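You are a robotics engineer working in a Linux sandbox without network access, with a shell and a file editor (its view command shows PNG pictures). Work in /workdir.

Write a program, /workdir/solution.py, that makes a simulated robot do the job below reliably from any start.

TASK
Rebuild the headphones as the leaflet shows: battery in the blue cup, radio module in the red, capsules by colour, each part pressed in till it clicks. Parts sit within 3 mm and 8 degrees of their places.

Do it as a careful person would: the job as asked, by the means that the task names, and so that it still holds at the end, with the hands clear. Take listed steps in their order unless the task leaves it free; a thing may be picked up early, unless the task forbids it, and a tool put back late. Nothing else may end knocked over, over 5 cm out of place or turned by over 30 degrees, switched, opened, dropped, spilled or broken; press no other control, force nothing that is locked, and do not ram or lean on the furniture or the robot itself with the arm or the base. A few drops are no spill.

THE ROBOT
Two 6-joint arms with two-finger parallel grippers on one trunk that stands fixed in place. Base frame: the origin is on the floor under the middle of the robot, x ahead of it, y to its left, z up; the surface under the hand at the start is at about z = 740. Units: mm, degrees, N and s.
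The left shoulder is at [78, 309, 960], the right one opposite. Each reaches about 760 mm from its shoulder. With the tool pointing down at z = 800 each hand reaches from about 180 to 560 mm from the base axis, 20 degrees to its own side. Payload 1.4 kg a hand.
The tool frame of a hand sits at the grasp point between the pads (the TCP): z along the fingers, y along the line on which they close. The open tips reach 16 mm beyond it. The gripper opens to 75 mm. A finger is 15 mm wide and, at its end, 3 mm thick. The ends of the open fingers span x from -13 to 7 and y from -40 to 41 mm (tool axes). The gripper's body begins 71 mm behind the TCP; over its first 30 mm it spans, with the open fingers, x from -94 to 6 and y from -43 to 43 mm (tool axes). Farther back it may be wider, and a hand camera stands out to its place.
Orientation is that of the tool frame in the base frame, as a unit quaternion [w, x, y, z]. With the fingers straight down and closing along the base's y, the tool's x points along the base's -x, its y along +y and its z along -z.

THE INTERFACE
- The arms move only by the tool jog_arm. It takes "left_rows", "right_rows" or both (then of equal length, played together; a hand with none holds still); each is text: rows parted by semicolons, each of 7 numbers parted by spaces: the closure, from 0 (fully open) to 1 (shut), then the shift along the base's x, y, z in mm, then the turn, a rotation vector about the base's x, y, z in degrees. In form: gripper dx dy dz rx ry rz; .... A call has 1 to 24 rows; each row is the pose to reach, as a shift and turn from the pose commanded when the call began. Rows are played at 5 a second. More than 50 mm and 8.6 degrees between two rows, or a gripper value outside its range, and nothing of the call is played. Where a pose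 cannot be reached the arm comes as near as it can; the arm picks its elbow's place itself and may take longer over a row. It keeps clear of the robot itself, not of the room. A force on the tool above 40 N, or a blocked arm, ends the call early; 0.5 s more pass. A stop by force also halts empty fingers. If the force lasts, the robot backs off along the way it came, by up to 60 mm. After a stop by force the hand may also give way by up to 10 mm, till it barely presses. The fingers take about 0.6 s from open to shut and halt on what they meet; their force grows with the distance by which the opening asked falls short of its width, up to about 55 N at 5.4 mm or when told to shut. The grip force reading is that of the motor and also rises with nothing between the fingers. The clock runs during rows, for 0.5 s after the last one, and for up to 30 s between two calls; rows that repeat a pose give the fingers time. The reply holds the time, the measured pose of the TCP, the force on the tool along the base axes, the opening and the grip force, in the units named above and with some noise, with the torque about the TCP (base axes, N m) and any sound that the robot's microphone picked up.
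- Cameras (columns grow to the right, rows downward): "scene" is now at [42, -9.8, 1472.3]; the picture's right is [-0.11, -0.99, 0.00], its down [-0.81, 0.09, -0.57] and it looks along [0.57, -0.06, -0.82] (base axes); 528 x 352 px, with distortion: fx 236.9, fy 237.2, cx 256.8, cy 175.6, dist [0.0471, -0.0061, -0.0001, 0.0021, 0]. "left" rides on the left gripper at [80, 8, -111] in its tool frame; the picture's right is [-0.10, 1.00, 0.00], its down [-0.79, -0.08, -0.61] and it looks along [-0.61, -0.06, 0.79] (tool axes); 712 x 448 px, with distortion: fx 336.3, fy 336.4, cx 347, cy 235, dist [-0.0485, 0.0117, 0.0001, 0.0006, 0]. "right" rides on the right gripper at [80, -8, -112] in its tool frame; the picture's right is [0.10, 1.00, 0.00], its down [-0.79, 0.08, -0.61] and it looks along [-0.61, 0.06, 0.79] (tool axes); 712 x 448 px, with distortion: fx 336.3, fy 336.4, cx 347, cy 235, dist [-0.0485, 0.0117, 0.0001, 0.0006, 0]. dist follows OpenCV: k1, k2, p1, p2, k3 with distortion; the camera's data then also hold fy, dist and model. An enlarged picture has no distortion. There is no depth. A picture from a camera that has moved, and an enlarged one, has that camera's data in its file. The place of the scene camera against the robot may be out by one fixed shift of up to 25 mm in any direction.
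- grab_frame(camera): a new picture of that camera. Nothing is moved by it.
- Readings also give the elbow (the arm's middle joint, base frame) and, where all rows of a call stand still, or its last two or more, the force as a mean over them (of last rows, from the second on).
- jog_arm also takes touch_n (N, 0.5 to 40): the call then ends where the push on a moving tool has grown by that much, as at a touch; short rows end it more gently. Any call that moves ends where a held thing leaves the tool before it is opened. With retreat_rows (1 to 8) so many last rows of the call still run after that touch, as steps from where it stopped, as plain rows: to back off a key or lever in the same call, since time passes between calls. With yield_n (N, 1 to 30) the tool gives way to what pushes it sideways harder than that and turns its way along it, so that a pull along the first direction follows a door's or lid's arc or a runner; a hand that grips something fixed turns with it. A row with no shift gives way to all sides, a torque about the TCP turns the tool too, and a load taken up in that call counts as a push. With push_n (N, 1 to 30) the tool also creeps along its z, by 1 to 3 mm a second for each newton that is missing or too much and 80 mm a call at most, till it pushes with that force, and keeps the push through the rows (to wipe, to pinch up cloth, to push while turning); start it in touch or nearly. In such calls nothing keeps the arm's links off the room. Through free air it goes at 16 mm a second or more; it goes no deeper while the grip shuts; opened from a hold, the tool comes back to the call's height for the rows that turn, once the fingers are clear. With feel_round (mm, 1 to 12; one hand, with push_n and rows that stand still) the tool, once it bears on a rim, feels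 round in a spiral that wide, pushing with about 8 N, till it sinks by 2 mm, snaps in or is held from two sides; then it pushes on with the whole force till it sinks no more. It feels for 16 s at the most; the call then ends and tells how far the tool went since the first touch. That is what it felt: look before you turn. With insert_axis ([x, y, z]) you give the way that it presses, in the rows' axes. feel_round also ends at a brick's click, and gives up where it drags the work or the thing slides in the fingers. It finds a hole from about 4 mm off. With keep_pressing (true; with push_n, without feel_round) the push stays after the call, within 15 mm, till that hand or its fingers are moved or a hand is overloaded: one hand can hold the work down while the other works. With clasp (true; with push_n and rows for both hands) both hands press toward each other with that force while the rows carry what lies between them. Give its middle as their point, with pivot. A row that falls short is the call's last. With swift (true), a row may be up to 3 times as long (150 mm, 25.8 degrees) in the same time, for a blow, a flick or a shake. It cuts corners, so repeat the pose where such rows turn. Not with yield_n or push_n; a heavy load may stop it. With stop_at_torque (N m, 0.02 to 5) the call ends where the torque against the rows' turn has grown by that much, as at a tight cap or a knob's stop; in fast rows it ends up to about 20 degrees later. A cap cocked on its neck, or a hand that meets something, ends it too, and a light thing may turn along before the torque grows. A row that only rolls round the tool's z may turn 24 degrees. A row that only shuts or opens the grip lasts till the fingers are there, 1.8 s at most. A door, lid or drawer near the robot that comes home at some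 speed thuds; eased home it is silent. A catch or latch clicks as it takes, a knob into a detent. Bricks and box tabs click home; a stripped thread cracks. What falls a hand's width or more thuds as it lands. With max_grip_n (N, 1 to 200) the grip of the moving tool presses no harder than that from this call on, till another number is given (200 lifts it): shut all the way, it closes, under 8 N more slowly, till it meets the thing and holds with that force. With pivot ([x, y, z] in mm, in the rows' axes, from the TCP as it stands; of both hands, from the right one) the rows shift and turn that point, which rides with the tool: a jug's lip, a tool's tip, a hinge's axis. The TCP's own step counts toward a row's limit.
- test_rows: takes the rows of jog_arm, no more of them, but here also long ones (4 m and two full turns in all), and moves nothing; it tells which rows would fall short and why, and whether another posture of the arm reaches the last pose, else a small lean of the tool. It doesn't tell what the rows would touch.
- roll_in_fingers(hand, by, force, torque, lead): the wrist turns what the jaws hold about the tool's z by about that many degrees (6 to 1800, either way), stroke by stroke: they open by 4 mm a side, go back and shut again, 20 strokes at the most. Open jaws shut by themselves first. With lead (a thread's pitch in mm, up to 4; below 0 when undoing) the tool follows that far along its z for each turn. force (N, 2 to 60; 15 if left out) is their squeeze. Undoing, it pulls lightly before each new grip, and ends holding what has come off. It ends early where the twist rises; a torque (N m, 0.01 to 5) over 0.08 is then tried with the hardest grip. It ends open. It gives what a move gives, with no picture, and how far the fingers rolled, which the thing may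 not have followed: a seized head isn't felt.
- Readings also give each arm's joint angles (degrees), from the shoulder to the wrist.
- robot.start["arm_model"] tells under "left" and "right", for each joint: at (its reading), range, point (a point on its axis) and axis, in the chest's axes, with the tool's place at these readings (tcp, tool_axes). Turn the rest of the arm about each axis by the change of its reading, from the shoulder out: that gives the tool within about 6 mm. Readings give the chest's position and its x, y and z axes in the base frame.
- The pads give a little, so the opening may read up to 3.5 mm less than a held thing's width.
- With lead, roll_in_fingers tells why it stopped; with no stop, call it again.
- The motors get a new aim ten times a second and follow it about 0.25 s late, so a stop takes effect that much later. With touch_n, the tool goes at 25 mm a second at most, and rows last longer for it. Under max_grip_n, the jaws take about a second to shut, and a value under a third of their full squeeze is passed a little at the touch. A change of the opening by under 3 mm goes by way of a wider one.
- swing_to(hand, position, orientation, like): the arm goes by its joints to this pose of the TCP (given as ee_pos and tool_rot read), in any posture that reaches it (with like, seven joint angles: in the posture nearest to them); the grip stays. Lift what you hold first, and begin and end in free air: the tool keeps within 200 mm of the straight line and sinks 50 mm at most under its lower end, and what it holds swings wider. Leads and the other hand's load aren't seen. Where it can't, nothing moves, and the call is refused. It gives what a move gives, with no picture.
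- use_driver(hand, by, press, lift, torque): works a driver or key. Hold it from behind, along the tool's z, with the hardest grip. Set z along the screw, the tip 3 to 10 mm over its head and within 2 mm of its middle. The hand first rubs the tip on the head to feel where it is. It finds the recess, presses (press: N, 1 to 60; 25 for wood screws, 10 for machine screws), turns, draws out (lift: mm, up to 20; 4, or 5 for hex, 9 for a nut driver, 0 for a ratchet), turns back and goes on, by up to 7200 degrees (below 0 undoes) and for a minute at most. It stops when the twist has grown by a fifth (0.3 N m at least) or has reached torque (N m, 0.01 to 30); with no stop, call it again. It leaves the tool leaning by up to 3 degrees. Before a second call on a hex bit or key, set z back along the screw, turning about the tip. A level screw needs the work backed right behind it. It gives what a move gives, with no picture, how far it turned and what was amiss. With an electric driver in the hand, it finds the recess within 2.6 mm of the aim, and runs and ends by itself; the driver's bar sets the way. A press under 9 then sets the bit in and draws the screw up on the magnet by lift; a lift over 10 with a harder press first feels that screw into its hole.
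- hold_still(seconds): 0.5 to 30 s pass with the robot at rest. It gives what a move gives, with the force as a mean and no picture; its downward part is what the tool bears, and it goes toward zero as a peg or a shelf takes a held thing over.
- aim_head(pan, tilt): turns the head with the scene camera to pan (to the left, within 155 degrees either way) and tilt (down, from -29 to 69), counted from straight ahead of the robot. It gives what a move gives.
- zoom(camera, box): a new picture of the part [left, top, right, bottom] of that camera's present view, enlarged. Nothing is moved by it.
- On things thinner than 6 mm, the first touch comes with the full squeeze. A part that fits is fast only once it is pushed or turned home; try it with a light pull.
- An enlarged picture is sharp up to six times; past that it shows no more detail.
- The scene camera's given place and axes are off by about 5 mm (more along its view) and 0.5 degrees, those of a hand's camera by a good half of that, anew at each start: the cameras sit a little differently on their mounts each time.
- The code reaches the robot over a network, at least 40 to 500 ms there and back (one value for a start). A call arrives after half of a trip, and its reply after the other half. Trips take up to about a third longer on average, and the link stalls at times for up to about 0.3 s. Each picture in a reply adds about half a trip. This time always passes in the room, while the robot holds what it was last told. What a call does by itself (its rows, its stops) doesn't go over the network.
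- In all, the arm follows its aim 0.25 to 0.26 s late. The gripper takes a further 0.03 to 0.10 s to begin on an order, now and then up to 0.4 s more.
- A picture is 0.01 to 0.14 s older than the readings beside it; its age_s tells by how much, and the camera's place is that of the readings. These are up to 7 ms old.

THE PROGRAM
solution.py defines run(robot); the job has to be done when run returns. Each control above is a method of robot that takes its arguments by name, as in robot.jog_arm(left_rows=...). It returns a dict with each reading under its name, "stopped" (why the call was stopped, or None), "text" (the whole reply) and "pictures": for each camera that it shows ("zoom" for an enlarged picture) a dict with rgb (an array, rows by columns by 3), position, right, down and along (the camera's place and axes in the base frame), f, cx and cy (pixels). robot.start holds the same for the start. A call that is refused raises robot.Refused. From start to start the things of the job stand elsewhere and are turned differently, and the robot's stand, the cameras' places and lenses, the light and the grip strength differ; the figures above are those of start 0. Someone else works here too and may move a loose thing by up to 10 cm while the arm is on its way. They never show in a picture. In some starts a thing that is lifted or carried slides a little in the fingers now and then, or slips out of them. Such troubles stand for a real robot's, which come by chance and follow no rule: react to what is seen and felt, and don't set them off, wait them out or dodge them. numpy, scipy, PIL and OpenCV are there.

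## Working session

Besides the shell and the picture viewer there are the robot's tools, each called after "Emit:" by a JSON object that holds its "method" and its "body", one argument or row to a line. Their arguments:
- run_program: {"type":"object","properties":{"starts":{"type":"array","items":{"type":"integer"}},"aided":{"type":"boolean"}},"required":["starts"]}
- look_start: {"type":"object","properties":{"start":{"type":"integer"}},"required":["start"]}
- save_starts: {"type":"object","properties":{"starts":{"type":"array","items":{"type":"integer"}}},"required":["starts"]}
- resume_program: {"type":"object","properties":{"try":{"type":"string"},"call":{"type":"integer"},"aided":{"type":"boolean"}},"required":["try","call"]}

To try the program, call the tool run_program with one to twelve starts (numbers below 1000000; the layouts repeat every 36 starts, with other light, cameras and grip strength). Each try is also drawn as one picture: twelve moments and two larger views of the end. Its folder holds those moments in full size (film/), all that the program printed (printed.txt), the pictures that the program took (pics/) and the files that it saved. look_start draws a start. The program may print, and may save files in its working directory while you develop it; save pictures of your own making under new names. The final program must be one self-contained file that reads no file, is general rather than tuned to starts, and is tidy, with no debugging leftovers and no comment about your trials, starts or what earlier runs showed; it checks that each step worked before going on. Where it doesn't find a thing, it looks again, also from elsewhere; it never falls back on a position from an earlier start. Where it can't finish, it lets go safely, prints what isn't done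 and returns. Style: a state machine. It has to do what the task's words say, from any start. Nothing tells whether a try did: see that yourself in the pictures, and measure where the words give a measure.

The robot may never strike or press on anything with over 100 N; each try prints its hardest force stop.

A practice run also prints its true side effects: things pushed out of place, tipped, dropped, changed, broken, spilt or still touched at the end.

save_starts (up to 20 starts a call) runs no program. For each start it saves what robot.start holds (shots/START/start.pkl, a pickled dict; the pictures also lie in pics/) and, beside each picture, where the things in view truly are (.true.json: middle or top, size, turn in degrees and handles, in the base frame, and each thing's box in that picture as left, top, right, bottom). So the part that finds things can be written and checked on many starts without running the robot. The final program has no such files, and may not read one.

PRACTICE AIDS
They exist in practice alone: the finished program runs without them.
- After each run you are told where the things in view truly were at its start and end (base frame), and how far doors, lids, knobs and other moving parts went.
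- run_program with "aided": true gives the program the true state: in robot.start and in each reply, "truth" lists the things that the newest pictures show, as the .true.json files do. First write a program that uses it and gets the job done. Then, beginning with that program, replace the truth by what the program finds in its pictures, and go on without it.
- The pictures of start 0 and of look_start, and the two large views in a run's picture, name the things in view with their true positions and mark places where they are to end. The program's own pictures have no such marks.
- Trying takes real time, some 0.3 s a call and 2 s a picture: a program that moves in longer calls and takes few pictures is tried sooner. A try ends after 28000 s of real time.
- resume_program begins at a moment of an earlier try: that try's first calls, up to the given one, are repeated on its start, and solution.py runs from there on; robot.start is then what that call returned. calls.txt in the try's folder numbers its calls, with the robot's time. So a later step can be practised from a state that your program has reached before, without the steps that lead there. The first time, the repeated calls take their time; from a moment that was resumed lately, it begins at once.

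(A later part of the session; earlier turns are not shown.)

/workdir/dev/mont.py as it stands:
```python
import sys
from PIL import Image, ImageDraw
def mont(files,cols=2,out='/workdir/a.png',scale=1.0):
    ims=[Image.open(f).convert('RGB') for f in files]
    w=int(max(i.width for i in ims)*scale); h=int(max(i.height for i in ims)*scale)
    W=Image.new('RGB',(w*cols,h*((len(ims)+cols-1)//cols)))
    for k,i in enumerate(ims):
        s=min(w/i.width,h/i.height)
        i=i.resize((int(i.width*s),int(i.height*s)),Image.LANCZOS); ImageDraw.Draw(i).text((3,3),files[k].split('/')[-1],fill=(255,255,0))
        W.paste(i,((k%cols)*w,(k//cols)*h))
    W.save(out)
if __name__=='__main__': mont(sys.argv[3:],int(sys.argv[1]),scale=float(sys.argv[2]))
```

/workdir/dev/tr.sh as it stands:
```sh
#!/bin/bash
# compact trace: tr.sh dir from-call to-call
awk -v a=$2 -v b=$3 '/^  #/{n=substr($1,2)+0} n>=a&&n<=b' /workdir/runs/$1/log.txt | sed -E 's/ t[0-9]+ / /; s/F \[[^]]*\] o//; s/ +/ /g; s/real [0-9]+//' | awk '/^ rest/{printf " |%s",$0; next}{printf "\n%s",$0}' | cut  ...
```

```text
truly, parts that move: brown carton right wall turns from 90 (shut) to 0 (open) degrees: 2 at the start, 2 to 2 on the way, 2 at the end; brown carton back wall turns from 90 (shut) to 0 (open) degrees: 178 at the start, 178 to 178 on the way, 178 at the end; brown carton back bottom flap turns from 90 (shut) to 0 (open) degrees: 0 at the start, 0 to 0 on the way, 0 at the end; brown carton left bottom flap turns from 90 (shut) to 0 (open) degrees: 0 at the start, 0 to 0 on the way, 0 at the end; brown carton back top flap turns from 90 (shut) to 0 (open) degrees: 0 at the start, 0 to 0 on the way, 0 at the end; brown carton right bottom flap turns from 90 (shut) to 0 (open) degrees: -0 at the start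, -0 to -0 on the way, -0 at the end; brown carton right top flap turns from 90 (shut) to 0 (open) degrees: -0 at the start, -0 to -0 on the way, -0 at the end
The headphones are rebuilt.

start 83: the program ran to its end; ended at 624 s after 391 calls; force stops 0; side effects: none; picture: runs/032_start83/film.png
truly, at the start (base frame, mm): bare headphone frame middle [564.0, -96.0, 753.0], turned -92.0 degrees; headphone battery middle [363.0, 34.0, 746.0], turned -9.0 degrees; radio module middle [356.0, -221.0, 746.0], turned -160.0 degrees; baffle ring middle [480.0, 169.0, 748.0], turned -76.0 degrees; blue speaker capsule middle [359.0, 176.0, 748.0], turned 0.0 degrees; ear pad middle [620.0, 115.0, 753.0], turned -94.0 degrees; baffle ring middle [510.0, -279.0, 748.0], turned -96.0 degrees; red speaker capsule middle [365.0, -310.0, 748.0], turned -168.0 degrees; ear pad middle [638.0, -291.0, 753.0], turned -8.0 degrees; headband cushion middle [398.0, -72.0, 753.0], turned 4.0 degrees; blue tape gun middle [514.0, 349.0, 769.0], turned 10.0 degrees
truly, at the end (base frame, mm): bare headphone frame middle [488.0, 16.0, 753.0], turned -37.0 degrees; baffle ring middle [404.0, 10.0, 769.0], turned -32.0 degrees; blue speaker capsule middle [404.0, 10.0, 778.0], turned 3.0 degrees; ear pad middle [404.0, 10.0, 788.0], turned -75.0 degrees; baffle ring middle [504.0, -67.0, 769.0], turned 9.0 degrees; red speaker capsule middle [504.0, -67.0, 778.0], turned -157.0 degrees; ear pad middle [504.0, -67.0, 788.0], turned 43.0 degrees; headband cushion middle [541.0, 87.0, 756.0], turned -37.0 degrees; brown carton back bottom flap middle [406.0, 590.0, 751.0], turned to 0.0 degrees (shut 90.0, open 0.0); wheelhouse middle [480.0, -545.0,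 755.0], turned -105.0 degrees; brown carton back wall middle [490.0, 590.0, 751.0], turned to 178.0 degrees (shut 90.0, open 0.0); wheelhouse roof middle [495.0, -472.0, 751.0], turned -70.0 degrees; brown carton front bottom flap middle [406.0, 730.0, 742.0], turned to 0.0 degrees (shut 90.0, open 0.0); brown carton left bottom flap middle [410.0, 760.0, 748.0], turned to 0.0 degrees (shut 90.0, open 0.0); blue tape gun middle [514.0, 349.0, 769.0], turned 10.0 degrees; brown carton back top flap middle [574.0, 590.0, 751.0], turned to 0.0 degrees (shut 90.0, open 0.0)
truly, parts that move: brown carton right bottom flap turns from 90 (shut) to 0 (open) degrees: -0 at the start, -0 to -0 on the way, -0 at the end; brown carton back bottom flap turns from 90 (shut) to 0 (open) degrees: 0 at the start, 0 to 0 on the way, 0 at the end; brown carton right wall turns from 90 (shut) to 0 (open) degrees: 2 at the start, 2 to 2 on the way, 2 at the end; brown carton back wall turns from 90 (shut) to 0 (open) degrees: 178 at the start, 178 to 178 on the way, 178 at the end; brown carton right top flap turns from 90 (shut) to 0 (open) degrees: -0 at the start, -0 to -0 on the way, -0 at the end; brown carton front bottom flap turns from 90 (shut) to 0 (open) degrees: 0 at the start, 0 to 0 on the way, 0 at the end; brown carton left bottom flap turns from 90 (shut) to 0 (open) degrees: 0 at the start, 0 to 0 on the way, 0 at the end; brown carton back top flap turns from 90 (shut) to 0 (open) degrees: 0 at the start, 0 to 0 on the way, 0 at the end
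The headphones are rebuilt.

start 85: the program ran to its end; ended at 788 s after 477 calls; force stops 0; side effects: none; picture: runs/032_start85/film.png
truly, at the start (base frame, mm): bare headphone frame middle [620.0, -2.0, 753.0], turned -89.0 degrees; headphone battery middle [474.0, 103.0, 746.0], turned -174.0 degrees; radio module middle [384.0, -174.0, 746.0], turned 18.0 degrees; baffle ring middle [483.0, 252.0, 748.0], turned 130.0 degrees; blue speaker capsule middle [394.0, 68.0, 748.0], turned 127.0 degrees; ear pad middle [680.0, 210.0, 753.0], turned -107.0 degrees; baffle ring middle [509.0, -203.0, 748.0], turned -72.0 degrees; red speaker capsule middle [398.0, -238.0, 748.0], turned -113.0 degrees; ear pad middle [664.0, -188.0, 753.0], turned 108.0 degrees; headband cushion middle [456.0, 5.0, 753.0], turned 86.0 degrees; wheelhouse roof middle [545.0, -372.0, 751.0], turned -70.0 degrees; blue tape gun middle [564.0, 449.0, 769.0], turned 10.0 degrees; brown carton right bottom flap middle [460.0, 660.0, 744.0], turned to -0.0 degrees (shut 90.0, open 0.0); wheelhouse middle [530.0, -445.0, 755.0], turned -105.0 degrees; brown carton back bottom flap middle [456.0, 690.0, 751.0], turned to 0.0 degrees (shut 90.0, open 0.0); brown carton back wall middle [540.0, 690.0, 751.0], turned to 178.0 degrees (shut 90.0, open 0.0)
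truly, at the end (base frame, mm): bare headphone frame middle [570.0, -84.0, 753.0], turned -133.0 degrees; baffle ring middle [486.0, -92.0, 769.0], turned 40.0 degrees; blue speaker capsule middle [573.0, 0.0, 778.0], turned 73.0 degrees; ear pad middle [573.0, 0.0, 788.0], turned -118.0 degrees; baffle ring middle [573.0, 0.0, 769.0], turned -64.0 degrees; red speaker capsule middle [486.0, -92.0, 778.0], turned -35.0 degrees; ear pad middle [486.0, -92.0, 788.0], turned 76.0 degrees; headband cushion middle [634.0, -145.0, 756.0], turned -133.0 degrees; brown carton back bottom flap middle [456.0, 690.0, 751.0], turned to 0.0 degrees (shut 90.0, open 0.0); wheelhouse middle [530.0, -445.0, 755.0], turned -105.0 degrees; wheelhouse roof middle [545.0, -372.0, 751.0], turned -70.0 degrees; blue tape gun middle [564.0, 449.0, 769.0], turned 10.0 degrees; brown carton back wall middle [540.0, 690.0, 751.0], turned to 178.0 degrees (shut 90.0, open 0.0); model sea base middle [572.0, -670.0, 756.0], turned -90.0 degrees; brown carton left bottom flap middle [460.0, 860.0, 748.0], turned to 0.0 degrees (shut 90.0, open 0.0); brown carton back top flap middle [624.0, 690.0, 751.0], turned to 0.0 degrees (shut 90.0, open 0.0)
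truly, parts that move: brown carton right bottom flap turns from 90 (shut) to 0 (open) degrees: -0 at the start, -0 to -0 on the way, -0 at the end; brown carton back bottom flap turns from 90 (shut) to 0 (open) degrees: 0 at the start, 0 to 0 on the way, 0 at the end; brown carton back wall turns from 90 (shut) to 0 (open) degrees: 178 at the start, 178 to 178 on the way, 178 at the end; brown carton left bottom flap turns from 90 (shut) to 0 (open) degrees: 0 at the start, 0 to 0 on the way, 0 at the end; brown carton right wall turns from 90 (shut) to 0 (open) degrees: 2 at the start, 2 to 2 on the way, 2 at the end; brown carton front bottom flap turns from 90 (shut) to 0 (open) degrees: 0 at the start, 0 to 0 on the way, 0 at the end; brown carton back top flap turns from 90 (shut) to 0 (open) degrees: 0 at the start, 0 to 0 on the way, 0 at the end
The headphones are rebuilt.

start 88: the program ran to its end; ended at 494 s after 386 calls; force stops 0; side effects: none; picture: runs/032_start88/film.png
truly, at the start (base frame, mm): bare headphone frame middle [560.0, 85.0, 753.0], turned 164.0 degrees; headphone battery middle [354.0, 130.0, 746.0], turned 15.0 degrees; radio module middle [379.0, -34.0, 746.0], turned 28.0 degrees; baffle ring middle [494.0, 293.0, 748.0], turned 70.0 degrees; blue speaker capsule middle [361.0, 289.0, 748.0], turned 39.0 degrees; ear pad middle [625.0, 316.0, 753.0], turned -2.0 degrees; baffle ring middle [481.0, -126.0, 748.0], turned -36.0 degrees; red speaker capsule middle [312.0, -88.0, 748.0], turned 30.0 degrees; ear pad middle [620.0, -127.0, 753.0], turned -57.0 degrees; headband cushion middle [349.0, 69.0, 753.0], turned 173.0 degrees; wheelhouse roof middle [495.0, -322.0, 751.0], turned -70.0 degrees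; blue tape gun middle [514.0, 499.0, 769.0], turned 10.0 degrees; wheelhouse middle [480.0, -395.0, 755.0], turned -105.0 degrees
truly, at the end (base frame, mm): bare headphone frame middle [563.0, 88.0, 753.0], turned 164.0 degrees; baffle ring middle [517.0, 159.0, 769.0], turned 96.0 degrees; blue speaker capsule middle [639.0, 124.0, 778.0], turned 85.0 degrees; ear pad middle [639.0, 124.0, 788.0], turned 0.0 degrees; baffle ring middle [639.0, 124.0, 769.0], turned -12.0 degrees; red speaker capsule middle [517.0, 159.0, 778.0], turned 12.0 degrees; ear pad middle [517.0, 159.0, 788.0], turned -49.0 degrees; headband cushion middle [539.0, 2.0, 756.0], turned 164.0 degrees; brown carton right bottom flap middle [410.0, 710.0, 744.0], turned to -0.0 degrees (shut 90.0, open 0.0); wheelhouse middle [480.0, -395.0, 755.0], turned -105.0 degrees; brown carton back bottom flap middle [406.0, 740.0, 751.0], turned to 0.0 degrees (shut 90.0, open 0.0); blue tape gun middle [514.0, 499.0, 769.0], turned 10.0 degrees; model sea base middle [522.0, -620.0, 756.0], turned -90.0 degrees; brown carton right wall middle [490.0, 710.0, 744.0], turned to 2.0 degrees (shut 90.0, open 0.0); wheelhouse roof middle [495.0, -322.0, 751.0], turned -70.0 degrees; brown carton back wall middle [490.0, 740.0, 751.0], turned to 178.0 degrees (shut 90.0, open 0.0)
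truly, parts that move: brown carton right wall turns from 90 (shut) to 0 (open) degrees: 2 at the start, 2 to 2 on the way, 2 at the end; brown carton back wall turns from 90 (shut) to 0 (open) degrees: 178 at the start, 178 to 178 on the way, 178 at the end; brown carton right top flap turns from 90 (shut) to 0 (open) degrees: -0 at the start, -0 to -0 on the way, -0 at the end; brown carton right bottom flap turns from 90 (shut) to 0 (open) degrees: -0 at the start, -0 to -0 on the way, -0 at the end; brown carton back bottom flap turns from 90 (shut) to 0 (open) degrees: 0 at the start, 0 to 0 on the way, 0 at the end; brown carton back top flap turns from 90 (shut) to 0 (open) degrees: 0 at the start, 0 to 0 on the way, 0 at the end
The headphones are rebuilt.

start 90: the program ran to its end; ended at 724 s after 462 calls; force stops 0; side effects: none; picture: runs/032_start90/film.png
truly, at the start (base frame, mm): bare headphone frame middle [649.0, -42.0, 753.0], turned -83.0 degrees; headphone battery middle [490.0, -162.0, 746.0], turned 97.0 degrees; radio module middle [414.0, -170.0, 746.0], turned 160.0 degrees; baffle ring middle [499.0, 221.0, 748.0], turned 61.0 degrees; blue speaker capsule middle [394.0, 43.0, 748.0], turned -142.0 degrees; ear pad middle [672.0, 153.0, 753.0], turned -1.0 degrees; baffle ring middle [542.0, -277.0, 748.0], turned -52.0 degrees; red speaker capsule middle [426.0, -243.0, 748.0], turned -167.0 degrees; ear pad middle [700.0, -264.0, 753.0], turned -96.0 degrees; headband cushion middle [460.0, -71.0, 753.0], turned 111.0 degrees; brown carton right bottom flap middle [460.0, 610.0, 744.0], turned to -0.0 degrees (shut 90.0, open 0.0); wheelhouse roof middle [545.0, -422.0, 751.0], turned -70.0 degrees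; brown carton back bottom flap middle [456.0, 640.0, 751.0], turned to 0.0 degrees (shut 90.0, open 0.0); blue tape gun middle [564.0, 399.0, 769.0], turned 10.0 degrees; wheelhouse middle [530.0, -495.0, 755.0], turned -105.0 degrees; brown carton back wall middle [540.0, 640.0, 751.0], turned to 178.0 degrees (shut 90.0, open 0.0)
truly, at the end (base frame, mm): bare headphone frame middle [569.0, 31.0, 753.0], turned -38.0 degrees; baffle ring middle [485.0, 26.0, 769.0], turned 1.0 degrees; blue speaker capsule middle [485.0, 26.0, 778.0], turned -76.0 degrees; ear pad middle [584.0, -52.0, 788.0], turned -37.0 degrees; baffle ring middle [584.0, -52.0, 769.0], turned -53.0 degrees; red speaker capsule middle [584.0, -52.0, 778.0], turned -144.0 degrees; ear pad middle [485.0, 26.0, 788.0], turned -48.0 degrees; headband cushion middle [624.0, 100.0, 756.0], turned -39.0 degrees; brown carton back bottom flap middle [456.0, 640.0, 751.0], turned to 0.0 degrees (shut 90.0, open 0.0); wheelhouse middle [530.0, -495.0, 755.0], turned -105.0 degrees; brown carton back wall middle [540.0, 640.0, 751.0], turned to 178.0 degrees (shut 90.0, open 0.0); wheelhouse roof middle [545.0, -422.0, 751.0], turned -70.0 degrees; blue tape gun middle [564.0, 399.0, 769.0], turned 10.0 degrees; brown carton left bottom flap middle [460.0, 810.0, 748.0], turned to 0.0 degrees (shut 90.0, open 0.0); model sea base middle [572.0, -720.0, 756.0], turned -90.0 degrees; brown carton back top flap middle [624.0, 640.0, 751.0], turned to 0.0 degrees (shut 90.0, open 0.0)
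truly, parts that move: brown carton right bottom flap turns from 90 (shut) to 0 (open) degrees: -0 at the start, -0 to -0 on the way, -0 at the end; brown carton back bottom flap turns from 90 (shut) to 0 (open) degrees: 0 at the start, 0 to 0 on the way, 0 at the end; brown carton back wall turns from 90 (shut) to 0 (open) degrees: 178 at the start, 178 to 178 on the way, 178 at the end; brown carton front bottom flap turns from 90 (shut) to 0 (open) degrees: 0 at the start, 0 to 0 on the way, 0 at the end; brown carton left bottom flap turns from 90 (shut) to 0 (open) degrees: 0 at the start, 0 to 0 on the way, 0 at the end; brown carton right wall turns from 90 (shut) to 0 (open) degrees: 2 at the start, 2 to 2 on the way, 2 at the end; brown carton back top flap turns from 90 (shut) to 0 (open) degrees: 0 at the start, 0 to 0 on the way, 0 at the end
The headphones are rebuilt.

start 93: the program ran to its end; ended at 531 s after 383 calls; force stops 0; side effects: none; picture: runs/032_start93/film.png
truly, at the start (base frame, mm): bare headphone frame middle [577.0, -79.0, 753.0], turned -88.0 degrees; headphone battery middle [565.0, 64.0, 746.0], turned -151.0 degrees; radio module middle [456.0, -283.0, 746.0], turned -152.0 degrees; baffle ring middle [473.0, 104.0, 748.0], turned -9.0 degrees; blue speaker capsule middle [357.0, 79.0, 748.0], turned -121.0 degrees; ear pad middle [611.0, 161.0, 753.0], turned -33.0 degrees; baffle ring middle [359.0, -50.0, 748.0], turned 150.0 degrees; red speaker capsule middle [347.0, -265.0, 748.0], turned -45.0 degrees; ear pad middle [558.0, -265.0, 753.0], turned 175.0 degrees; headband cushion middle [335.0, -179.0, 753.0], turned -98.0 degrees; brown carton right bottom flap middle [410.0, 560.0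, 744.0], turned to -0.0 degrees (shut 90.0, open 0.0); brown carton back bottom flap middle [406.0, 590.0, 751.0], turned to 0.0 degrees (shut 90.0, open 0.0); blue tape gun middle [514.0, 349.0, 769.0], turned 10.0 degrees; brown carton right wall middle [490.0, 560.0, 744.0], turned to 2.0 degrees (shut 90.0, open 0.0); brown carton back wall middle [490.0, 590.0, 751.0], turned to 178.0 degrees (shut 90.0, open 0.0); brown carton back top flap middle [574.0, 590.0, 751.0], turned to 0.0 degrees (shut 90.0, open 0.0)
truly, at the end (base frame, mm): bare headphone frame middle [500.0, -184.0, 753.0], turned 179.0 degrees; baffle ring middle [564.0, -129.0, 769.0], turned -110.0 degrees; blue speaker capsule middle [564.0, -129.0, 778.0], turned 176.0 degrees; ear pad middle [564.0, -129.0, 788.0], turned -149.0 degrees; baffle ring middle [438.0, -127.0, 769.0], turned 155.0 degrees; red speaker capsule middle [438.0, -127.0, 778.0], turned 17.0 degrees; ear pad middle [438.0, -127.0, 788.0], turned 92.0 degrees; headband cushion middle [499.0, -272.0, 756.0], turned 179.0 degrees; brown carton back bottom flap middle [406.0, 590.0, 751.0], turned to 0.0 degrees (shut 90.0, open 0.0); wheelhouse middle [480.0, -545.0, 755.0], turned -105.0 degrees; brown carton back wall middle [490.0, 590.0, 751.0], turned to 178.0 degrees (shut 90.0, open 0.0); wheelhouse roof middle [495.0, -472.0, 751.0], turned -70.0 degrees; brown carton front bottom flap middle [406.0, 730.0, 742.0], turned to 0.0 degrees (shut 90.0, open 0.0); brown carton left bottom flap middle [410.0, 760.0, 748.0], turned to 0.0 degrees (shut 90.0, open 0.0); blue tape gun middle [514.0, 349.0, 769.0], turned 10.0 degrees; brown carton back top flap middle [574.0, 590.0, 751.0], turned to 0.0 degrees (shut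 90.0, open 0.0)
truly, parts that move: brown carton right bottom flap turns from 90 (shut) to 0 (open) degrees: -0 at the start, -0 to -0 on the way, -0 at the end; brown carton back bottom flap turns from 90 (shut) to 0 (open) degrees: 0 at the start, 0 to 0 on the way, 0 at the end; brown carton right wall turns from 90 (shut) to 0 (open) degrees: 2 at the start, 2 to 2 on the way, 2 at the end; brown carton back wall turns from 90 (shut) to 0 (open) degrees: 178 at the start, 178 to 178 on the way, 178 at the end; brown carton back top flap turns from 90 (shut) to 0 (open) degrees: 0 at the start, 0 to 0 on the way, 0 at the end; brown carton front bottom flap turns from 90 (shut) to 0 (open) degrees: 0 at the start, 0 to 0 on the way, 0 at the end; brown carton left bottom flap turns from 90 (shut) to 0 (open) degrees: 0 at the start, 0 to 0 on the way, 0 at the end
The headphones are rebuilt.
```

```bash
cd /workdir; cp -r src src_bak5; python3 dev/brief.py 032 | cut -c1-500
```

```text
032_start39 
 battery r19 insert: snap RELEASE 
 frame r19 [-126. 58. 0. -0. 0. -78.] DRAG 
 radio mod r10 insert: snap RELEASE 
 baffle ri l0 insert: snap RELEASE 
 baffle ri r0 #163 search(baffl T) 
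 baffle ri r10 insert: snap RELEASE 
 blue caps l0 insert: snap RELEASE 
 red capsu r10 insert: snap RELEASE 
 ear pad r38 [-137. -26. 0. 0. 0. 0.] DRAG 
 ear pad l32 insert: snap RELEASE 
 ear pad r0 insert: snap RELEASE FIND_SLOT 
 frame r19 [111. -81. 0. 0. -0. 95.] DRAG APPROACH #391 held(T 0.93 [-0.1, 0.3, 2.5, 0.3, -1.1, 0.2]) NOTE slid [-0.1 0.3 2.5 0.3 -1.1 0.2] insert: snap RELEASE FINISH END real 909 cpu 24
032_start53 
 battery l10 insert: snap RELEASE 
 radio mod r26 #80 held(T 0.69 [0.1, 0.4, 0.0, 0.0, -0.0, 0.3]) insert: snap RELEASE 
 baffle ri l0 insert: snap RELEASE 
 baffle ri r26 #147 held(T 0.66 [0.6, -0.1, -0.3, -0.4, -0.6, 0.2]) insert: snap RELEASE 
 blue caps l0 insert: snap RELEASE 
 red capsu l26 insert: snap RELEASE 
 ear pad l0 insert: snap RELEASE 
 ear pad r26 insert: snap RELEASE FIND_SLOT APPROACH insert: snap RELEASE FINISH END real 747 cpu 15
032_start54 
 frame r32 [-71. 43. 0. 0. -0. 43.] DRAG 
 battery r19 #49 search(batte T) 
 battery r19 insert: snap RELEASE 
 radio mod r32 insert: snap RELEASE 
 baffle ri l0 insert: snap RELEASE 
 baffle ri r26 insert: snap RELEASE 
 blue caps l0 insert: snap RELEASE 
 red capsu r32 insert: snap RELEASE 
 ear pad l30 [-111. 85. 0. 0. 0. 0.] DRAG 
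 ear pad l0 insert: snap RELEASE 
 ear pad r-30 [-140. -11. 0. 0. 0. 0.] DRAG 
 ear pad r26 insert: snap RELEASE FIND_SLOT 
 cushion r10 [ -31. -78. 0. 0. -0. -123.] SET_DOWN APPROACH insert: snap RELEASE FINISH END real 921 cpu 24
032_start57 
 battery l32 insert: snap RELEASE 
 radio mod r10 insert: snap RELEASE 
 baffle ri l26 
 baffle ri l26 
 baffle ri l26 insert: snap RELEASE 
 baffle ri r0 NOTE neighbour moved 
 baffle ri r0 NOTE neighbour moved 
 baffle ri r0 NOTE neighbour moved 
 baffle ri r0 NOTE neighbour moved 
 baffle ri r0 NOTE neighbour moved 
 baffle ri r0 NOTE neighbour moved 
 baffle ri r0 NOTE neighbour moved 
 baffle ri r0 NOTE neighbour moved 
 baffle ri r0 insert: snap RELEASE 
 blue caps r19 insert: snap RELEASE 
 red capsu r0 insert: snap RELEASE 
 ear pad l26 insert: snap RELEASE 
 ear pad r0 #351 held(T 0.58 [-3.9, 0.6, 0.1, -0.3, 0.2, -1.9]) insert: snap RELEASE FIND_SLOT 
 frame r0 [-26. -54. 0. 0. -0. -98.] DRAG APPROACH insert: snap RELEASE FINISH END real 922 cpu 23
032_start72 
 battery l0 insert: snap RELEASE 
 radio mod r0 insert: snap RELEASE 
 baffle ri l0 insert: snap RELEASE 
 baffle ri r0 NOTE neighbour moved 
 baffle ri r0 NOTE neighbour moved 
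 baffle ri r0 NOTE neighbour moved 
 baffle ri r0 NOTE neighbour moved 
 baffle ri r0 insert: snap RELEASE 
 blue caps l0 insert: snap RELEASE 
 red capsu r0 NOTE neighbour moved 
 red capsu r0 NOTE neighbour moved 
 red capsu r0 insert: snap RELEASE 
 ear pad l0 insert: snap RELEASE 
 ear pad r0 insert: snap RELEASE FIND_SLOT #345 search(cushi F) HUNT #350 search(cushi F) #350 search(cushi T) FIND_SLOT 
 frame r19 [ -93. -125. 0. 0. 0. 69.] DRAG APPROACH insert: snap RELEASE FINISH END real 914 cpu 24
032_start75 
 battery r19 insert: snap RELEASE 
 frame r19 [-121. 41. 0. 0. -0. -66.] DRAG 
 radio mod r10 insert: snap RELEASE 
 baffle ri l0 #124 search(baffl T) 
 baffle ri l0 insert: snap RELEASE 
 baffle ri r0 insert: snap RELEASE 
 blue caps l0 insert: snap RELEASE 
 red capsu r0 insert: snap RELEASE 
 ear pad r-38 [-138. -26. 0. 0. 0. 0.] DRAG 
 ear pad l32 insert: snap RELEASE 
 ear pad r0 #342 held(T 0.65 [-3.0, 0.5, -0.1, 0.0, 0.0, -1.3]) insert: snap RELEASE FIND_SLOT 
 cushion r10 [ -3. -53. -0. -0. 0. -93.] SET_DOWN APPROACH insert: snap RELEASE FINISH END real 948 cpu 22
032_start80 
 battery l19 insert: snap RELEASE 
 radio mod r19 insert: snap RELEASE 
 baffle ri l0 insert: snap RELEASE 
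 baffle ri r0 insert: snap RELEASE 
 blue caps l19 insert: snap RELEASE 
 red capsu r0 insert: snap RELEASE 
 ear pad l-30 [-136. 31. 0. 0. 0. 0.] DRAG 
 ear pad l10 insert: snap RELEASE 
 ear pad r30 [-139. -19. 0. 0. 0. 0.] DRAG 
 ear pad r0 #341 held(T 0.68 [-2.6, 0.4, -0.5, -0.6, 0.0, 0.9]) insert: snap RELEASE FIND_SLOT 
 frame l10 [-35. 32. 0. -0. 0. 77.] DRAG APPROACH insert: snap RELEASE FINISH END real 885 cpu 18
032_start83 
 battery r19 insert: o snap RELEASE 
 radio mod r0 insert: snap RELEASE 
 baffle ri l26 #125 held(T 0.69 [0.0, 0.4, -0.2, 0.4, 0.1, -0.7]) insert: snap RELEASE 
 baffle ri r0 insert: snap RELEASE 
 blue caps r26 insert: snap RELEASE 
 red capsu r0 insert: snap RELEASE 
 ear pad l32 insert: o snap RELEASE 
 ear pad r26 insert: snap RELEASE FIND_SLOT 
 frame r10 [-62. 69. 0. -0. -0. 56.] DRAG FIND_SLOT APPROACH insert: snap RELEASE FINISH END real 936 cpu 18
032_start85 
 battery l26 insert: snap RELEASE 
 radio mod r26 #91 held(T 0.62 [0.6, 0.2, 0.0, 0.0, 0.0, -0.0]) insert: snap RELEASE 
 baffle ri l26 #127 STOP(stopped in row 1 (left hand): the held thing left ) NOTE travel failed [ 69.2 -181.2 6.3 -1.9 -0.9 -49.7] RECOVER 
 frame r26 [-43. -36. 0. -0. 0. -9.] DRAG 
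 baffle ri r26 #158 held(F 0.43 [0.0, 0.0, 0.0, 0.0, 0.0, 0.0]) insert: snap RELEASE HUNT 
 baffle ri l32 insert: snap RELEASE 
 blue caps l26 insert: snap RELEASE 
 red capsu r0 insert: snap RELEASE 
 ear pad l30 [-139. 20. 0. 0. 0. 0.] DRAG 
 ear pad l19 insert: snap RELEASE 
 ear pad r32 insert: snap RELEASE FIND_SLOT 
 frame r10 [ -5. -14. 0. 0. 0. -34.] DRAG 
 cushion l10 [-39. 79. 0. 0. 0. 94.] SET_DOWN APPROACH #447 held(T 0.91 [0.7, -0.2, 2.1, 0.4, -0.2, -0.3]) NOTE slid [ 0.7 -0.2 2.1 0.4 -0.2 -0.3] insert: snap RELEASE FINISH END real 1125 cpu 25
032_start88 
 battery l32 insert: snap RELEASE 
 radio mod l10 insert: snap RELEASE 
 baffle ri l32 insert: snap RELEASE 
 baffle ri l0 insert: snap RELEASE 
 blue caps l32 insert: snap RELEASE 
 red capsu l10 insert: snap RELEASE 
 ear pad r26 [-293. 63. -0. -0. -0. -49.] SET_DOWN 
 ear pad l32 insert: snap RELEASE 
 ear pad l0 insert: snap RELEASE FIND_SLOT APPROACH insert: snap RELEASE FINISH END real 762 cpu 15
032_start90 
 frame r32 [-71. 43. 0. 0. 0. 43.] DRAG 
 battery r19 insert: snap RELEASE 
 radio mod r32 #91 held(T 0.62 [0.2, 0.1, -0.0, 0.0, 0.0, -0.2]) insert: snap RELEASE 
 baffle ri l0 insert: snap RELEASE 
 baffle ri r26 insert: snap RELEASE 
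 blue caps l0 insert: snap RELEASE 
 red capsu r32 insert: snap RELEASE 
 ear pad r-30 [-140. -9. 0. 0. 0. 0.] DRAG 
 ear pad r19 insert: snap RELEASE 
 ear pad l-30 [-63. 125. 0. 0. 0. 0.] DRAG 
 ear pad l32 [-171. -437. -0. 0. 0. -75.] SET_DOWN 
 ear pad r26 insert: snap RELEASE FIND_SLOT 
 cushion r10 [ -33. -60. -0. -0. -0. -150.] SET_DOWN APPROACH insert: snap RELEASE FINISH END real 1071 cpu 23
032_start93 
 battery l32 insert: snap RELEASE 
 radio mod r10 insert: snap RELEASE 
 baffle ri l26 insert: snap RELEASE 
 baffle ri r0 insert: snap RELEASE 
 blue caps r26 insert: snap RELEASE 
 red capsu r0 insert: snap RELEASE 
 ear pad l26 insert: o o snap RELEASE 
 ear pad r0 #299 held(T 0.61 [-3.6, -0.3, -0.3, 0.1, 0.1, -1.7]) insert: snap RELEASE FIND_SLOT 
 frame r10 [-25. -55. 0. 0. 0. -98.] DRAG APPROACH insert: snap RELEASE FINISH END real 819 cpu 18
```

```bash
cd /workdir; grep -n -B7 "neighbour moved" runs/032_start57/log.txt | grep -v "^.*#.* t[0-9]" | cut -c1-150 | head -50; echo; grep -n -B7 "neighbour moved" runs/032_start72/log.txt | grep -v "^.*#.* t[0-9]" | cut -c1-150 | head -44
```

```text
279-    travel [-0.7 -0.7 -4.5 -0.4  0.3  0.4]
280-  #162 grab_frame right
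281-    confirm baffle ring True share 1.00 n 109 chi 0 [ 0.3 -0.2 -0.5 -0.1 -0.   0. ] at [359.7 -49.3 740. ] -1.1
283-  #165 grab_frame right
284-    confirm baffle ring True share 1.00 n 106 chi 0 [-0.   0.  -0.2  0.  -0.   0. ] at [359.7 -49.2 740. ] -0.6
285-    around cushion True at [284.9 -39.4 740. ] -89.9 cpu 0.2
286:    NOTE neighbour moved
--
288-STATE approach real 370 right baffle ring 27.5 pitch 0 red 
291-    travel [-1.   1.3  0.5  0.2  0.2  0.7]
292-  #169 grab_frame right
293-    confirm baffle ring True share 1.00 n 111 chi 0 [-0.1  0.2 -0.2 -0.   0.   0. ] at [359.7 -49.2 740. ] -0.0
294-    around cushion True at [285.1 -77.1 740. ] 90.0 cpu 0.3
295:    NOTE neighbour moved
--
297-STATE approach real 377 right baffle ring 27.5 pitch 0 red 
300-    travel [ 0.  -0.1 -0.7 -0.1  0.4 -0.1]
301-  #173 grab_frame right
302-    confirm baffle ring True share 1.00 n 109 chi 1 [-0.1  0.4 -0.3  0.1 -0.   0. ] at [359.6 -49.2 740. ] 0.4
303-    around cushion True at [284.8  20.4 740. ] 90.0 cpu 0.3
304:    NOTE neighbour moved
--
310-  #177 grab_frame right
311-    confirm baffle ring True share 1.00 n 109 chi 0 [ 0.1 -0.3 -0.2  0.   0.   0. ] at [359.6 -49.2 740. ] 1.0
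312-    around cushion False at [284.8  20.4 740. ] 90.0 cpu 0.2
314-  #180 grab_frame right
315-    confirm baffle ring True share 1.00 n 107 chi 1 [ 0.4 -0.4 -0.   0.  -0.   0. ] at [359.6 -49.2 740. ] 1.1
316-    around cushion True at [ 336. -178.  740.] 82.5 cpu 0.3
317:    NOTE neighbour moved
--
322-    travel [ 0.4  0.   0.1  0.  -0.2 -0.1]
323-  #184 grab_frame right
324-    confirm baffle ring True share 1.00 n 109 chi 0 [ 0.2 -0.2 -0.2 -0.   0.   0. ] at [359.7 -49.2 739.9] 1.7
326-  #187 grab_frame right
327-    confirm baffle ring True share 1.00 n 106 chi 0 [ 0.2 -0.1 -0.   0.  -0.1 -0. ] at [359.7 -49.2 739.9] 1.6
328-    around cushion True at [284.5   9.8 740. ] -90.0 cpu 0.3
329:    NOTE neighbour moved
--
331-STATE approach real 407 right baffle ring 27.5 pitch 0 red 
334-    travel [-0.3 -0.3 -0.5 -0.1 -0.2 -0.1]
335-  #191 grab_frame right
336-    confirm baffle ring True share 1.00 n 109 chi 0 [ 0.1  0.  -0.   0.  -0.   0. ] at [359.7 -49.2 739.9] 2.0
337-    around cushion True at [285.   20.3 740. ] -89.9 cpu 0.3
338:    NOTE neighbour moved
--
340-STATE approach real 414 right baffle ring 27.5 pitch 0 red 
343-    travel [ 0.  -0.3  0.   0.1  0.  -0. ]
344-  #195 grab_frame right
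345-    confirm baffle ring True share 1.00 n 109 chi 0 [-0.   0.2 -0.1 -0.   0.   0. ] at [359.6 -49.2 739.9] 2.5
346-    around cushion True at [284.8  -7.5 740. ] 90.0 cpu 0.3

241-    travel [-2.   1.3  0.9  0.1 -0.   0.8]
243-    travel [-2.8  0.1 -1.6 -0.3  0.4  0.5]
244-  #144 grab_frame right
245-    confirm baffle ring True share 1.00 n 110 chi 0 [-0.2 -0.3 -0.2 -0.1  0.   0. ] at [ 291.2 -149.3  740. ] -0.9
246-    around cushion True at [ 221.4 -245.6  740. ] -90.1 cpu 0.4
247:    NOTE neighbour moved
--
253-  #148 grab_frame right
254-    confirm baffle ring True share 1.00 n 109 chi 0 [ 0.2 -0.3  0.2 -0.   0.  -0. ] at [ 291.3 -149.4  740. ] -1.5
255-    around cushion True at [ 220.5 -243.4  740. ] -90.1 cpu 0.5
257-  #151 grab_frame right
258-    confirm baffle ring True share 1.00 n 105 chi 0 [-0.2 -0.2  0.  -0.   0.1 -0. ] at [ 291.3 -149.5  740. ] -1.5
259-    around cushion True at [ 220.  -197.5  740. ] 90.0 cpu 0.4
260:    NOTE neighbour moved
--
262-STATE approach real 349 right baffle ring 27.5 pitch 0 red 
265-    travel [ 0.7 -0.9  0.1  0.2 -0.3 -0.2]
266-  #155 grab_frame right
267-    confirm baffle ring True share 1.00 n 109 chi 0 [-0.1 -0.   0.  -0.   0.1 -0. ] at [ 291.3 -149.5  740. ] -0.8
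268-    around cushion True at [ 220.9 -248.4  740. ] -90.1 cpu 0.4
269:    NOTE neighbour moved
--
271-STATE approach real 356 right baffle ring 27.5 pitch 0 red 
274-    travel [ 0.8 -0.2  0.5 -0.1  0.1  0.1]
275-  #159 grab_frame right
276-    confirm baffle ring True share 1.00 n 109 chi 1 [-0.4  0.4 -0.1 -0.   0.1  0. ] at [ 291.3 -149.4  740. ] 0.2
277-    around cushion True at [ 221.  -207.5  740. ] 89.9 cpu 0.5
278:    NOTE neighbour moved
--
403-    travel [0.1 2.2 2.  0.4 0.2 0.8]
405-    travel [-0.9  1.1 -2.7  0.1  0.6  0.1]
406-  #233 grab_frame right
407-    confirm red capsule True share 0.96 n 107 chi 3 [ 0.2 -1.2  0.6 -0.2 -0.1  0. ] at [ 293.8 -257.4  740. ] 1.5
408-    around cushion True at [ 222.1 -275.6  740. ] -90.2 cpu 0.3
409:    NOTE neighbour moved
--
411-STATE approach real 514 right red capsule 41 pitch 0 red 
414-    travel [ 0.5 -0.4  1.1 -0.   0.1 -0. ]
415-  #237 grab_frame right
416-    confirm red capsule True share 0.96 n 107 chi 2 [-0.3  0.6 -0.  -0.   0.   0. ] at [ 293.8 -257.3  740. ] 1.5
417-    around cushion True at [ 222.  -291.6  740. ] -90.0 cpu 0.3
418:    NOTE neighbour moved
```

```bash
cd /workdir; python3 dev/mont.py 2 0.8 runs/032_start57/ov/0165.jpg runs/032_start57/ov/0173.jpg runs/032_start72/ov/0144.jpg runs/032_start72/ov/0233.jpg; grep -n -A9 "STATE approach.*baffle ring 27.5 pitch 26" runs/032_start57/log.txt | cut -c1-170 | head -44
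```

```text
184:STATE approach real 241 left baffle ring 27.5 pitch 26 blue 
185-  #109 t170 r n8 [0.52 -1.8 -0.0 106.9 -0.1 0.4 0.1]  [526.2, -136.1, 918.0] F [-9.5, -3.9, -3.8] o 36.0  
186-  #110 t176 r n24 [0.52 -287.4 -393.9 25.7 -1.6 10.2 -137.8]  [239.7, -530.0, 940.2] F [1.3, -1.4, 0.6] o 36.0  
187-  #111 t177 r n3 [0.52 0.0 0.0 0.0 0.0 -0.0 0.0]  [239.6, -530.0, 940.2] F [2.2, -0.9, 0.9] o 36.0  
188-    travel [-1.  -1.5  2.4 -0.2  0.1 -0.7]
189-  #112 t182 l n22 [0.39 214.0 -372.7 -132.1 10.3 -24.4 -46.5]  [468.2, 137.3, 809.8] F [-2.9, 2.1, 0.9] o 45.3  
190-    travel [ 1.4 -0.7 -3.6  0.1  0.   0.2]
191-  #114 grab_frame left
192-    confirm baffle ring True share 1.00 n 120 chi 3 [-0.2  1.  -1.1  0.2  0.  -0. ] at [473.9 105.4 740. ] -2.3
193-    around baffle ring False at [359.7 -49.2 740. ] -1.9 cpu 0.0
--
208:STATE approach real 277 left baffle ring 27.5 pitch 26 blue 
209-  #122 t194 l n3 [0.39 -1.5 0.7 38.7 0.4 0.3 0.2]  [474.4, 137.8, 844.2] F [5.5, -2.9, -0.9] o 46.2  
210-  #123 t198 l n15 [0.39 23.2 -11.5 -43.7 -2.9 0.1 -60.4]  [499.5, 124.3, 810.0] F [-1.0, 0.2, 0.2] o 46.2  
211-    travel [-0.3  2.3 -2.6 -0.1  0.6 -0.4]
212-  #125 grab_frame left
213-    confirm baffle ring False share 0.02 n 2 chi -1 [-0.5 -0.2 -0.1 -0.   0.   0. ] at [474.  105.4 740. ] -2.3
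214-    confirm baffle ring True share 1.00 n 120 chi 9 [ 7.1 25.7  0.1 -0.1  0.1 -0. ] at [480.6 125.5 740. ] -2.4
215-    around blue capsule False at [357.8  79.9 740. ] 1.7 cpu 0.0
216-STATE plan real 291
217:STATE approach real 291 left baffle ring 27.5 pitch 26 blue 
218-  #126 t201 l n3 [0.39 0.1 -0.2 43.3 0.0 0.0 -0.0]  [497.6, 125.5, 844.4] F [-0.7, -0.7, -2.8] o 46.2  
219-  #127 t204 l n15 [0.39 -21.4 39.2 -47.9 3.0 2.0 59.2]  [478.8, 162.9, 803.5] F [1.3, -0.9, 0.0] o 46.2  
220-    travel [-0.6  0.1  1.9  0.5  0.1  0.4]
221-  #129 grab_frame left
222-    confirm baffle ring True share 1.00 n 120 chi 0 [ 0.1  0.2 -0.2  0.2 -0.   0. ] at [482.5 130.8 740. ] -2.6
223-    around baffle ring False at [359.8 -49.4 740. ] -1.6 cpu 0.0
224-    around blue capsule False at [358.   79.7 740. ] 1.6 cpu 0.0
225-  #130 t207 l n3 [0.39 -0.7 0.1 -20.1 0.6 0.1 0.4]  [477.5, 163.7, 783.1] F [0.5, -0.1, 1.4] o 46.2  
226-  #132 grab_frame left
```

View /workdir/a.png

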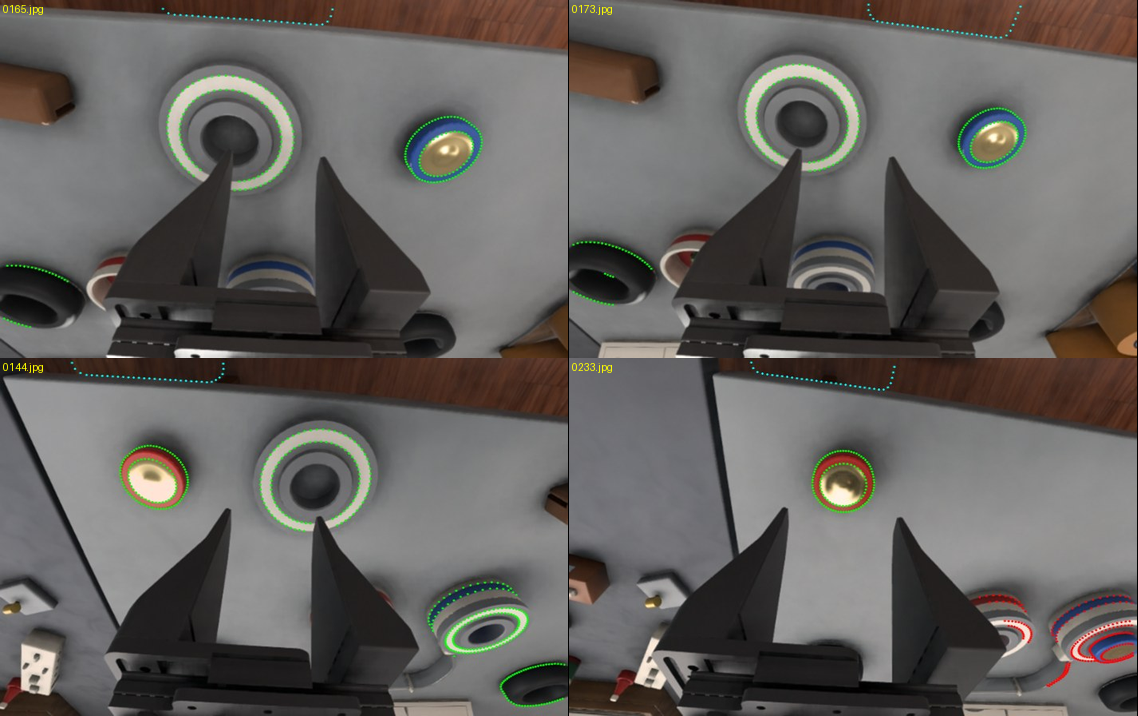

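```bash
cd /workdir; sed -n 193,208p runs/032_start57/log.txt | cut -c1-170; dev/tr.sh 032_start85 118 175 190 | grep -v "around.*False" | head -90
```

```text
    around baffle ring False at [359.7 -49.2 740. ] -1.9 cpu 0.0
    around blue capsule False at [357.7  79.9 740. ] 1.7 cpu 0.0
    around ear pad False at [612.7 162.  740. ] 8.0 cpu 0.0
  #115 t185 l n4 [0.39 1.2 0.1 -26.7 0.3 0.0 0.2]  [470.7, 137.0, 783.7] F [-1.1, -0.4, 1.7] o 45.3  
  #117 grab_frame left
    confirm baffle ring True share 1.00 n 113 chi 0 [ 0.   0.2  0.2  0.  -0.1  0. ] at [474.  105.4 740. ] -2.3
    around baffle ring False at [359.7 -49.2 740. ] -1.9 cpu 0.0
    around blue capsule False at [357.8  79.9 740. ] 1.7 cpu 0.0
    around ear pad False at [612.8 162.  740. ] 7.9 cpu 0.0
STATE grasp real 269
  #118 t188 l n6 [0.39 -1.4 0.1 -23.4 0.0 0.1 0.1]  [469.5, 137.6, 761.7] F [0.2, 0.2, 1.0] o 45.3  
  #119 t190 l n3 [1.00 0.0 0.0 0.0 0.0 0.0 0.0]  [476.1, 135.9, 767.7] F [-2.7, 0.3, 2.7] o 0.0  
  #120 t191 l n3 [0.45 0.0 0.0 0.0 0.0 0.0 0.0]  [476.5, 135.4, 767.5] F [-1.9, 0.6, 2.3] o 40.7  
  #121 t193 l n6 [0.45 8.8 -1.9 52.7 -0.5 -2.2 0.4]  [475.3, 136.3, 805.3] F [-2.3, 1.0, -1.1] o 40.7  
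STATE plan real 277
STATE approach real 277 left baffle ring 27.5 pitch 26 blue 

 #118 l n4 [0.39 0.8 -0.0 -25.2 0.7 0.2 1.2] [476.7, 224.3, 787.6] 45.9 
 #120 grab_frame left
 confirm baffle ring True share 1.00 n 112 chi 1 [-0.3 -0.3 -0.1 0. 0. -0. ] at [483. 252.6 740. ] -0.2
STATE grasp 
 #121 l n6 [0.39 0.4 -0.5 -23.2 -0.2 0.1 0.9] [477.0, 223.6, 765.0] 45.9 
 #122 l n3 [1.00 0.0 0.0 0.0 0.0 0.0 0.0] [476.9, 223.7, 764.2] 24.6 
STATE lift 
 #123 l n4 [1.00 -0.5 -0.3 19.8 0.5 -0.0 0.0] [472.3, 224.9, 776.1] 24.6 
 #125 grab_frame left
 held True share 1.00 n 105 change [ 0.8 -0.2 -0.4 -0.2 -0.1 -0.6] vs nominal [ 0.5 -0.2 -0.5 -0.2 -0.1 -0.6]
STATE carry 
 #126 l n2 [1.00 -4.7 1.1 27.3 0.5 0.9 -0.0] [469.3, 226.3, 804.6] 0.2 
 #127 l n13 [1.00 66.5 -179.6 2.0 -1.8 -1.3 -49.6] [468.9, 225.7, 805.1] 0.2 stopped in row 1 (left hand): the held thing left the tool; the commanded pose is now the measured one 
 NOTE travel failed [ 69.2 -181.2 6.3 -1.9 -0.9 -49.7]
STATE recover 
 #128 l n3 [0.45 0.0 0.0 0.0 0.0 0.0 0.0] [468.9, 225.7, 805.3] 41.5 
 #129 l n5 [0.45 0.2 0.1 45.1 -0.0 -0.0 -0.0] [468.1, 225.5, 845.9] 41.5 
STATE plan 
STATE approach  right frame 4 pitch 26 None [-43. -36. 0. -0. 0. -9.]
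 #130 l n5 [0.45 -1.0 -0.3 60.3 0.0 0.3 0.0] [467.9, 226.1, 908.1] 41.5 
 #131 l n19 [0.45 -216.3 291.6 31.5 -10.4 22.2 44.0] [252.4, 518.8, 942.0] 41.5 
 travel [-1.3 -1.1 0. -0.2 0. 0.1]
 #132 r n24 [0.71 278.4 451.0 -82.6 1.8 -29.1 92.1] [534.1, -65.5, 859.0] 21.8 
 #133 r n5 [0.71 -2.4 18.5 -38.8 0.5 -0.4 2.4] [532.4, -46.7, 824.0] 21.8 
 travel [-2.6 2.2 -5.6 -0. 0.3 0.6]
 #135 grab_frame right
 confirm frame True share 0.85 n 342 chi 3 [-0.3 -1. -0.4 -0.3 0. 0.1] at [564.3 -2.9 740. ] -88.9
 #136 r n4 [0.71 -3.2 2.5 -27.8 0.0 0.4 0.7] [528.7, -44.0, 794.1] 21.8 
 #138 grab_frame right
 confirm frame True share 0.79 n 274 chi 2 [-0.6 -0.4 0.4 0.1 0.1 -0. ] at [564.1 -2.8 740. ] -88.9
STATE grasp 
 #139 r n6 [0.71 0.3 0.5 -20.0 0.1 -0.1 -0.1] [527.8, -43.1, 773.7] 21.8 
 #140 r n3 [1.00 0.0 0.0 0.0 0.0 0.0 0.0] [528.1, -43.0, 773.4] 3.2 
STATE drag 
 #141 r n15 [1.00 -49.4 -30.2 -5.2 -0.1 0.1 -9.4] [486.8, -68.1, 772.6] 3.2 
 #142 r n3 [0.76 0.0 0.0 0.0 0.0 0.0 0.0] [482.0, -70.5, 768.5] 18.2 
 #143 r n5 [0.76 1.9 3.1 42.5 0.3 -0.8 0.6] [478.9, -71.9, 803.1] 18.2 
STATE review 
 #145 grab_frame right
 confirm frame True share 0.82 n 298 chi 0 [ 0.7 0. -0.1 -0. 0. -2.1] at [528.2 -32.3 740. ] -99.7
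STATE plan 
STATE approach  right baffle ring 27.5 pitch 26 blue 
 #146 r n3 [0.39 -3.4 -0.9 42.9 -0.1 0.8 0.3] [476.1, -71.6, 846.0] 45.6 
 #147 r n10 [0.39 15.5 -105.0 -46.9 -0.4 0.1 -24.3] [492.4, -174.9, 806.2] 45.6 
 travel [ 2.2 -3.5 3.3 -0.2 0.1 -1. ]
 #149 grab_frame right
 confirm baffle ring True share 1.00 n 120 chi 1 [ 0.4 -0.5 -0.2 -0.2 -0. -0. ] at [ 509.1 -202.8 740. ] -0.6
 #150 r n3 [0.39 2.0 -3.8 -19.0 -0.4 0.1 0.0] [492.6, -179.1, 786.0] 45.6 
 #152 grab_frame right
 confirm baffle ring True share 0.87 n 97 chi 0 [-0. -0.2 -0.1 -0. -0. -0. ] at [ 509.2 -202.7 740. ] -0.2
STATE grasp 
 #153 r n6 [0.39 1.6 0.1 -22.1 -0.0 -0.7 0.7] [496.4, -178.1, 766.1] 45.6 
 #154 r n1 [0.39 -1.5 -0.3 0.0 -0.1 0.2 0.2] [494.9, -178.8, 764.6] 45.6 
 #155 r n3 [1.00 0.0 0.0 0.0 0.0 0.0 0.0] [494.2, -179.4, 763.9] 25.7 
STATE lift 
 #156 r n4 [1.00 -0.2 -0.6 18.8 0.2 0.4 -0.3] [490.8, -180.3, 776.7] 25.7 
 #158 grab_frame right
 held False share 0.43 n 46 change [0. 0. 0. 0. 0. 0.] vs nominal [-0.2 0. -0.1 0. 0. 0. ]
STATE carry 
 #159 r n2 [1.00 -3.5 -0.7 27.2 -0.2 1.2 -0.4] [487.6, -180.9, 803.5] 25.7 
 #160 r n13 [1.00 20.0 217.3 2.5 1.0 -1.1 40.9] [509.4, 35.7, 813.0] 25.7 
 travel [ 0.1 3. 0.7 0.6 -0.2 0.9]
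STATE align 
 #162 grab_frame right
 confirm frame True share 0.75 n 94 chi 1 [ 0.5 0.3 0.1 -0.1 -0.1 0.2] at [528.1 -32.7 740. ] -99.6
 #163 r n4 [1.00 0.2 2.4 -15.2 0.6 -0.1 1.1] [509.0, 37.7, 798.2] 25.7 
STATE align 
 #165 grab_frame right
 confirm frame True share 0.68 n 63 chi 1 [ 0.2 0.4 -0.1 0. 0.1 0.1] at [528.1 -32.7 740. ] -99.6
STATE insert 
 #166 r n1 [1.00 0.5 0.3 -2.0 0.0 0.0 0.0] [509.3, 37.1, 795.7] 25.7  | rest [ 0.6 0.8 -7.1 0.2 -0.4 0.2] lag [-0.8 -1.4 -0.1]
 #167 r n1 [1.00 0.4 0.5 -2.0 0.0 0.0 0.0] [509.2, 37.3, 793.2] 25.7  | rest [ 0.5 0.8 -4.6 0.2 -0.4 0.3] lag [-1.3 -1.7 -0.6]
 #168 r n1 [1.00 0.3 0.5 -2.0 0.0 0.0 0.0] [510.3, 38.7, 792.2] 25.7  | rest [-0.7 -0.3 -3.5 0.1 -0.3 0.2] lag [-0.5 -0.7 0.4]
 #169 r n1 [1.00 -0.4 -0.2 -2.0 0.0 0.0 0.0] [510.7, 39.9, 790.9] 25.7  | rest [-1.1 -1.5 -2.3 0. -0.1 0. ] lag [0.4 0.7 1.1]
 #170 r n1 [1.00 -0.7 -0.9 -2.0 0.0 0.0 0.0] [510.5, 40.0, 788.9] 25.7 ['heard: snap'] | rest [-0.9 -1.7 -0.3 -0.1 0.1 0.1] lag [0.8 1.7 1.1]
STATE release 
 #171 r n2 [1.00 0.0 0.0 -3.0 0.0 0.0 0.0] [510.4, 38.7, 787.4] 25.7 
 #172 r n3 [0.45 0.0 0.0 0.0 0.0 0.0 0.0] [510.7, 39.6, 787.3] 41.6 
 #173 r n5 [0.45 1.0 0.9 47.5 0.4 -0.1 0.3] [510.5, 39.6, 825.1] 41.6 
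STATE inspect 
 #175 grab_frame right
 confirm frame True share 0.80 n 161 chi 1 [-1. -0.1 -0.6 0.1 0. -0.1] at [528.1 -31.8 740. ] -99.7
 CLICKED True off [0.1 0 0 0 0 0]
 TRUTH bare headphone frame [583.0, -42.0, 753.0] -100.0 0 [740.0, 766.0] [ 0. 56. 13.]
 TRUTH baffle ring [538.0, 30.0, 769.0] -31.0 0 [761.0, 777.0] [-63.1 -0.8 29. ]
STATE plan 
STATE hunt 
```

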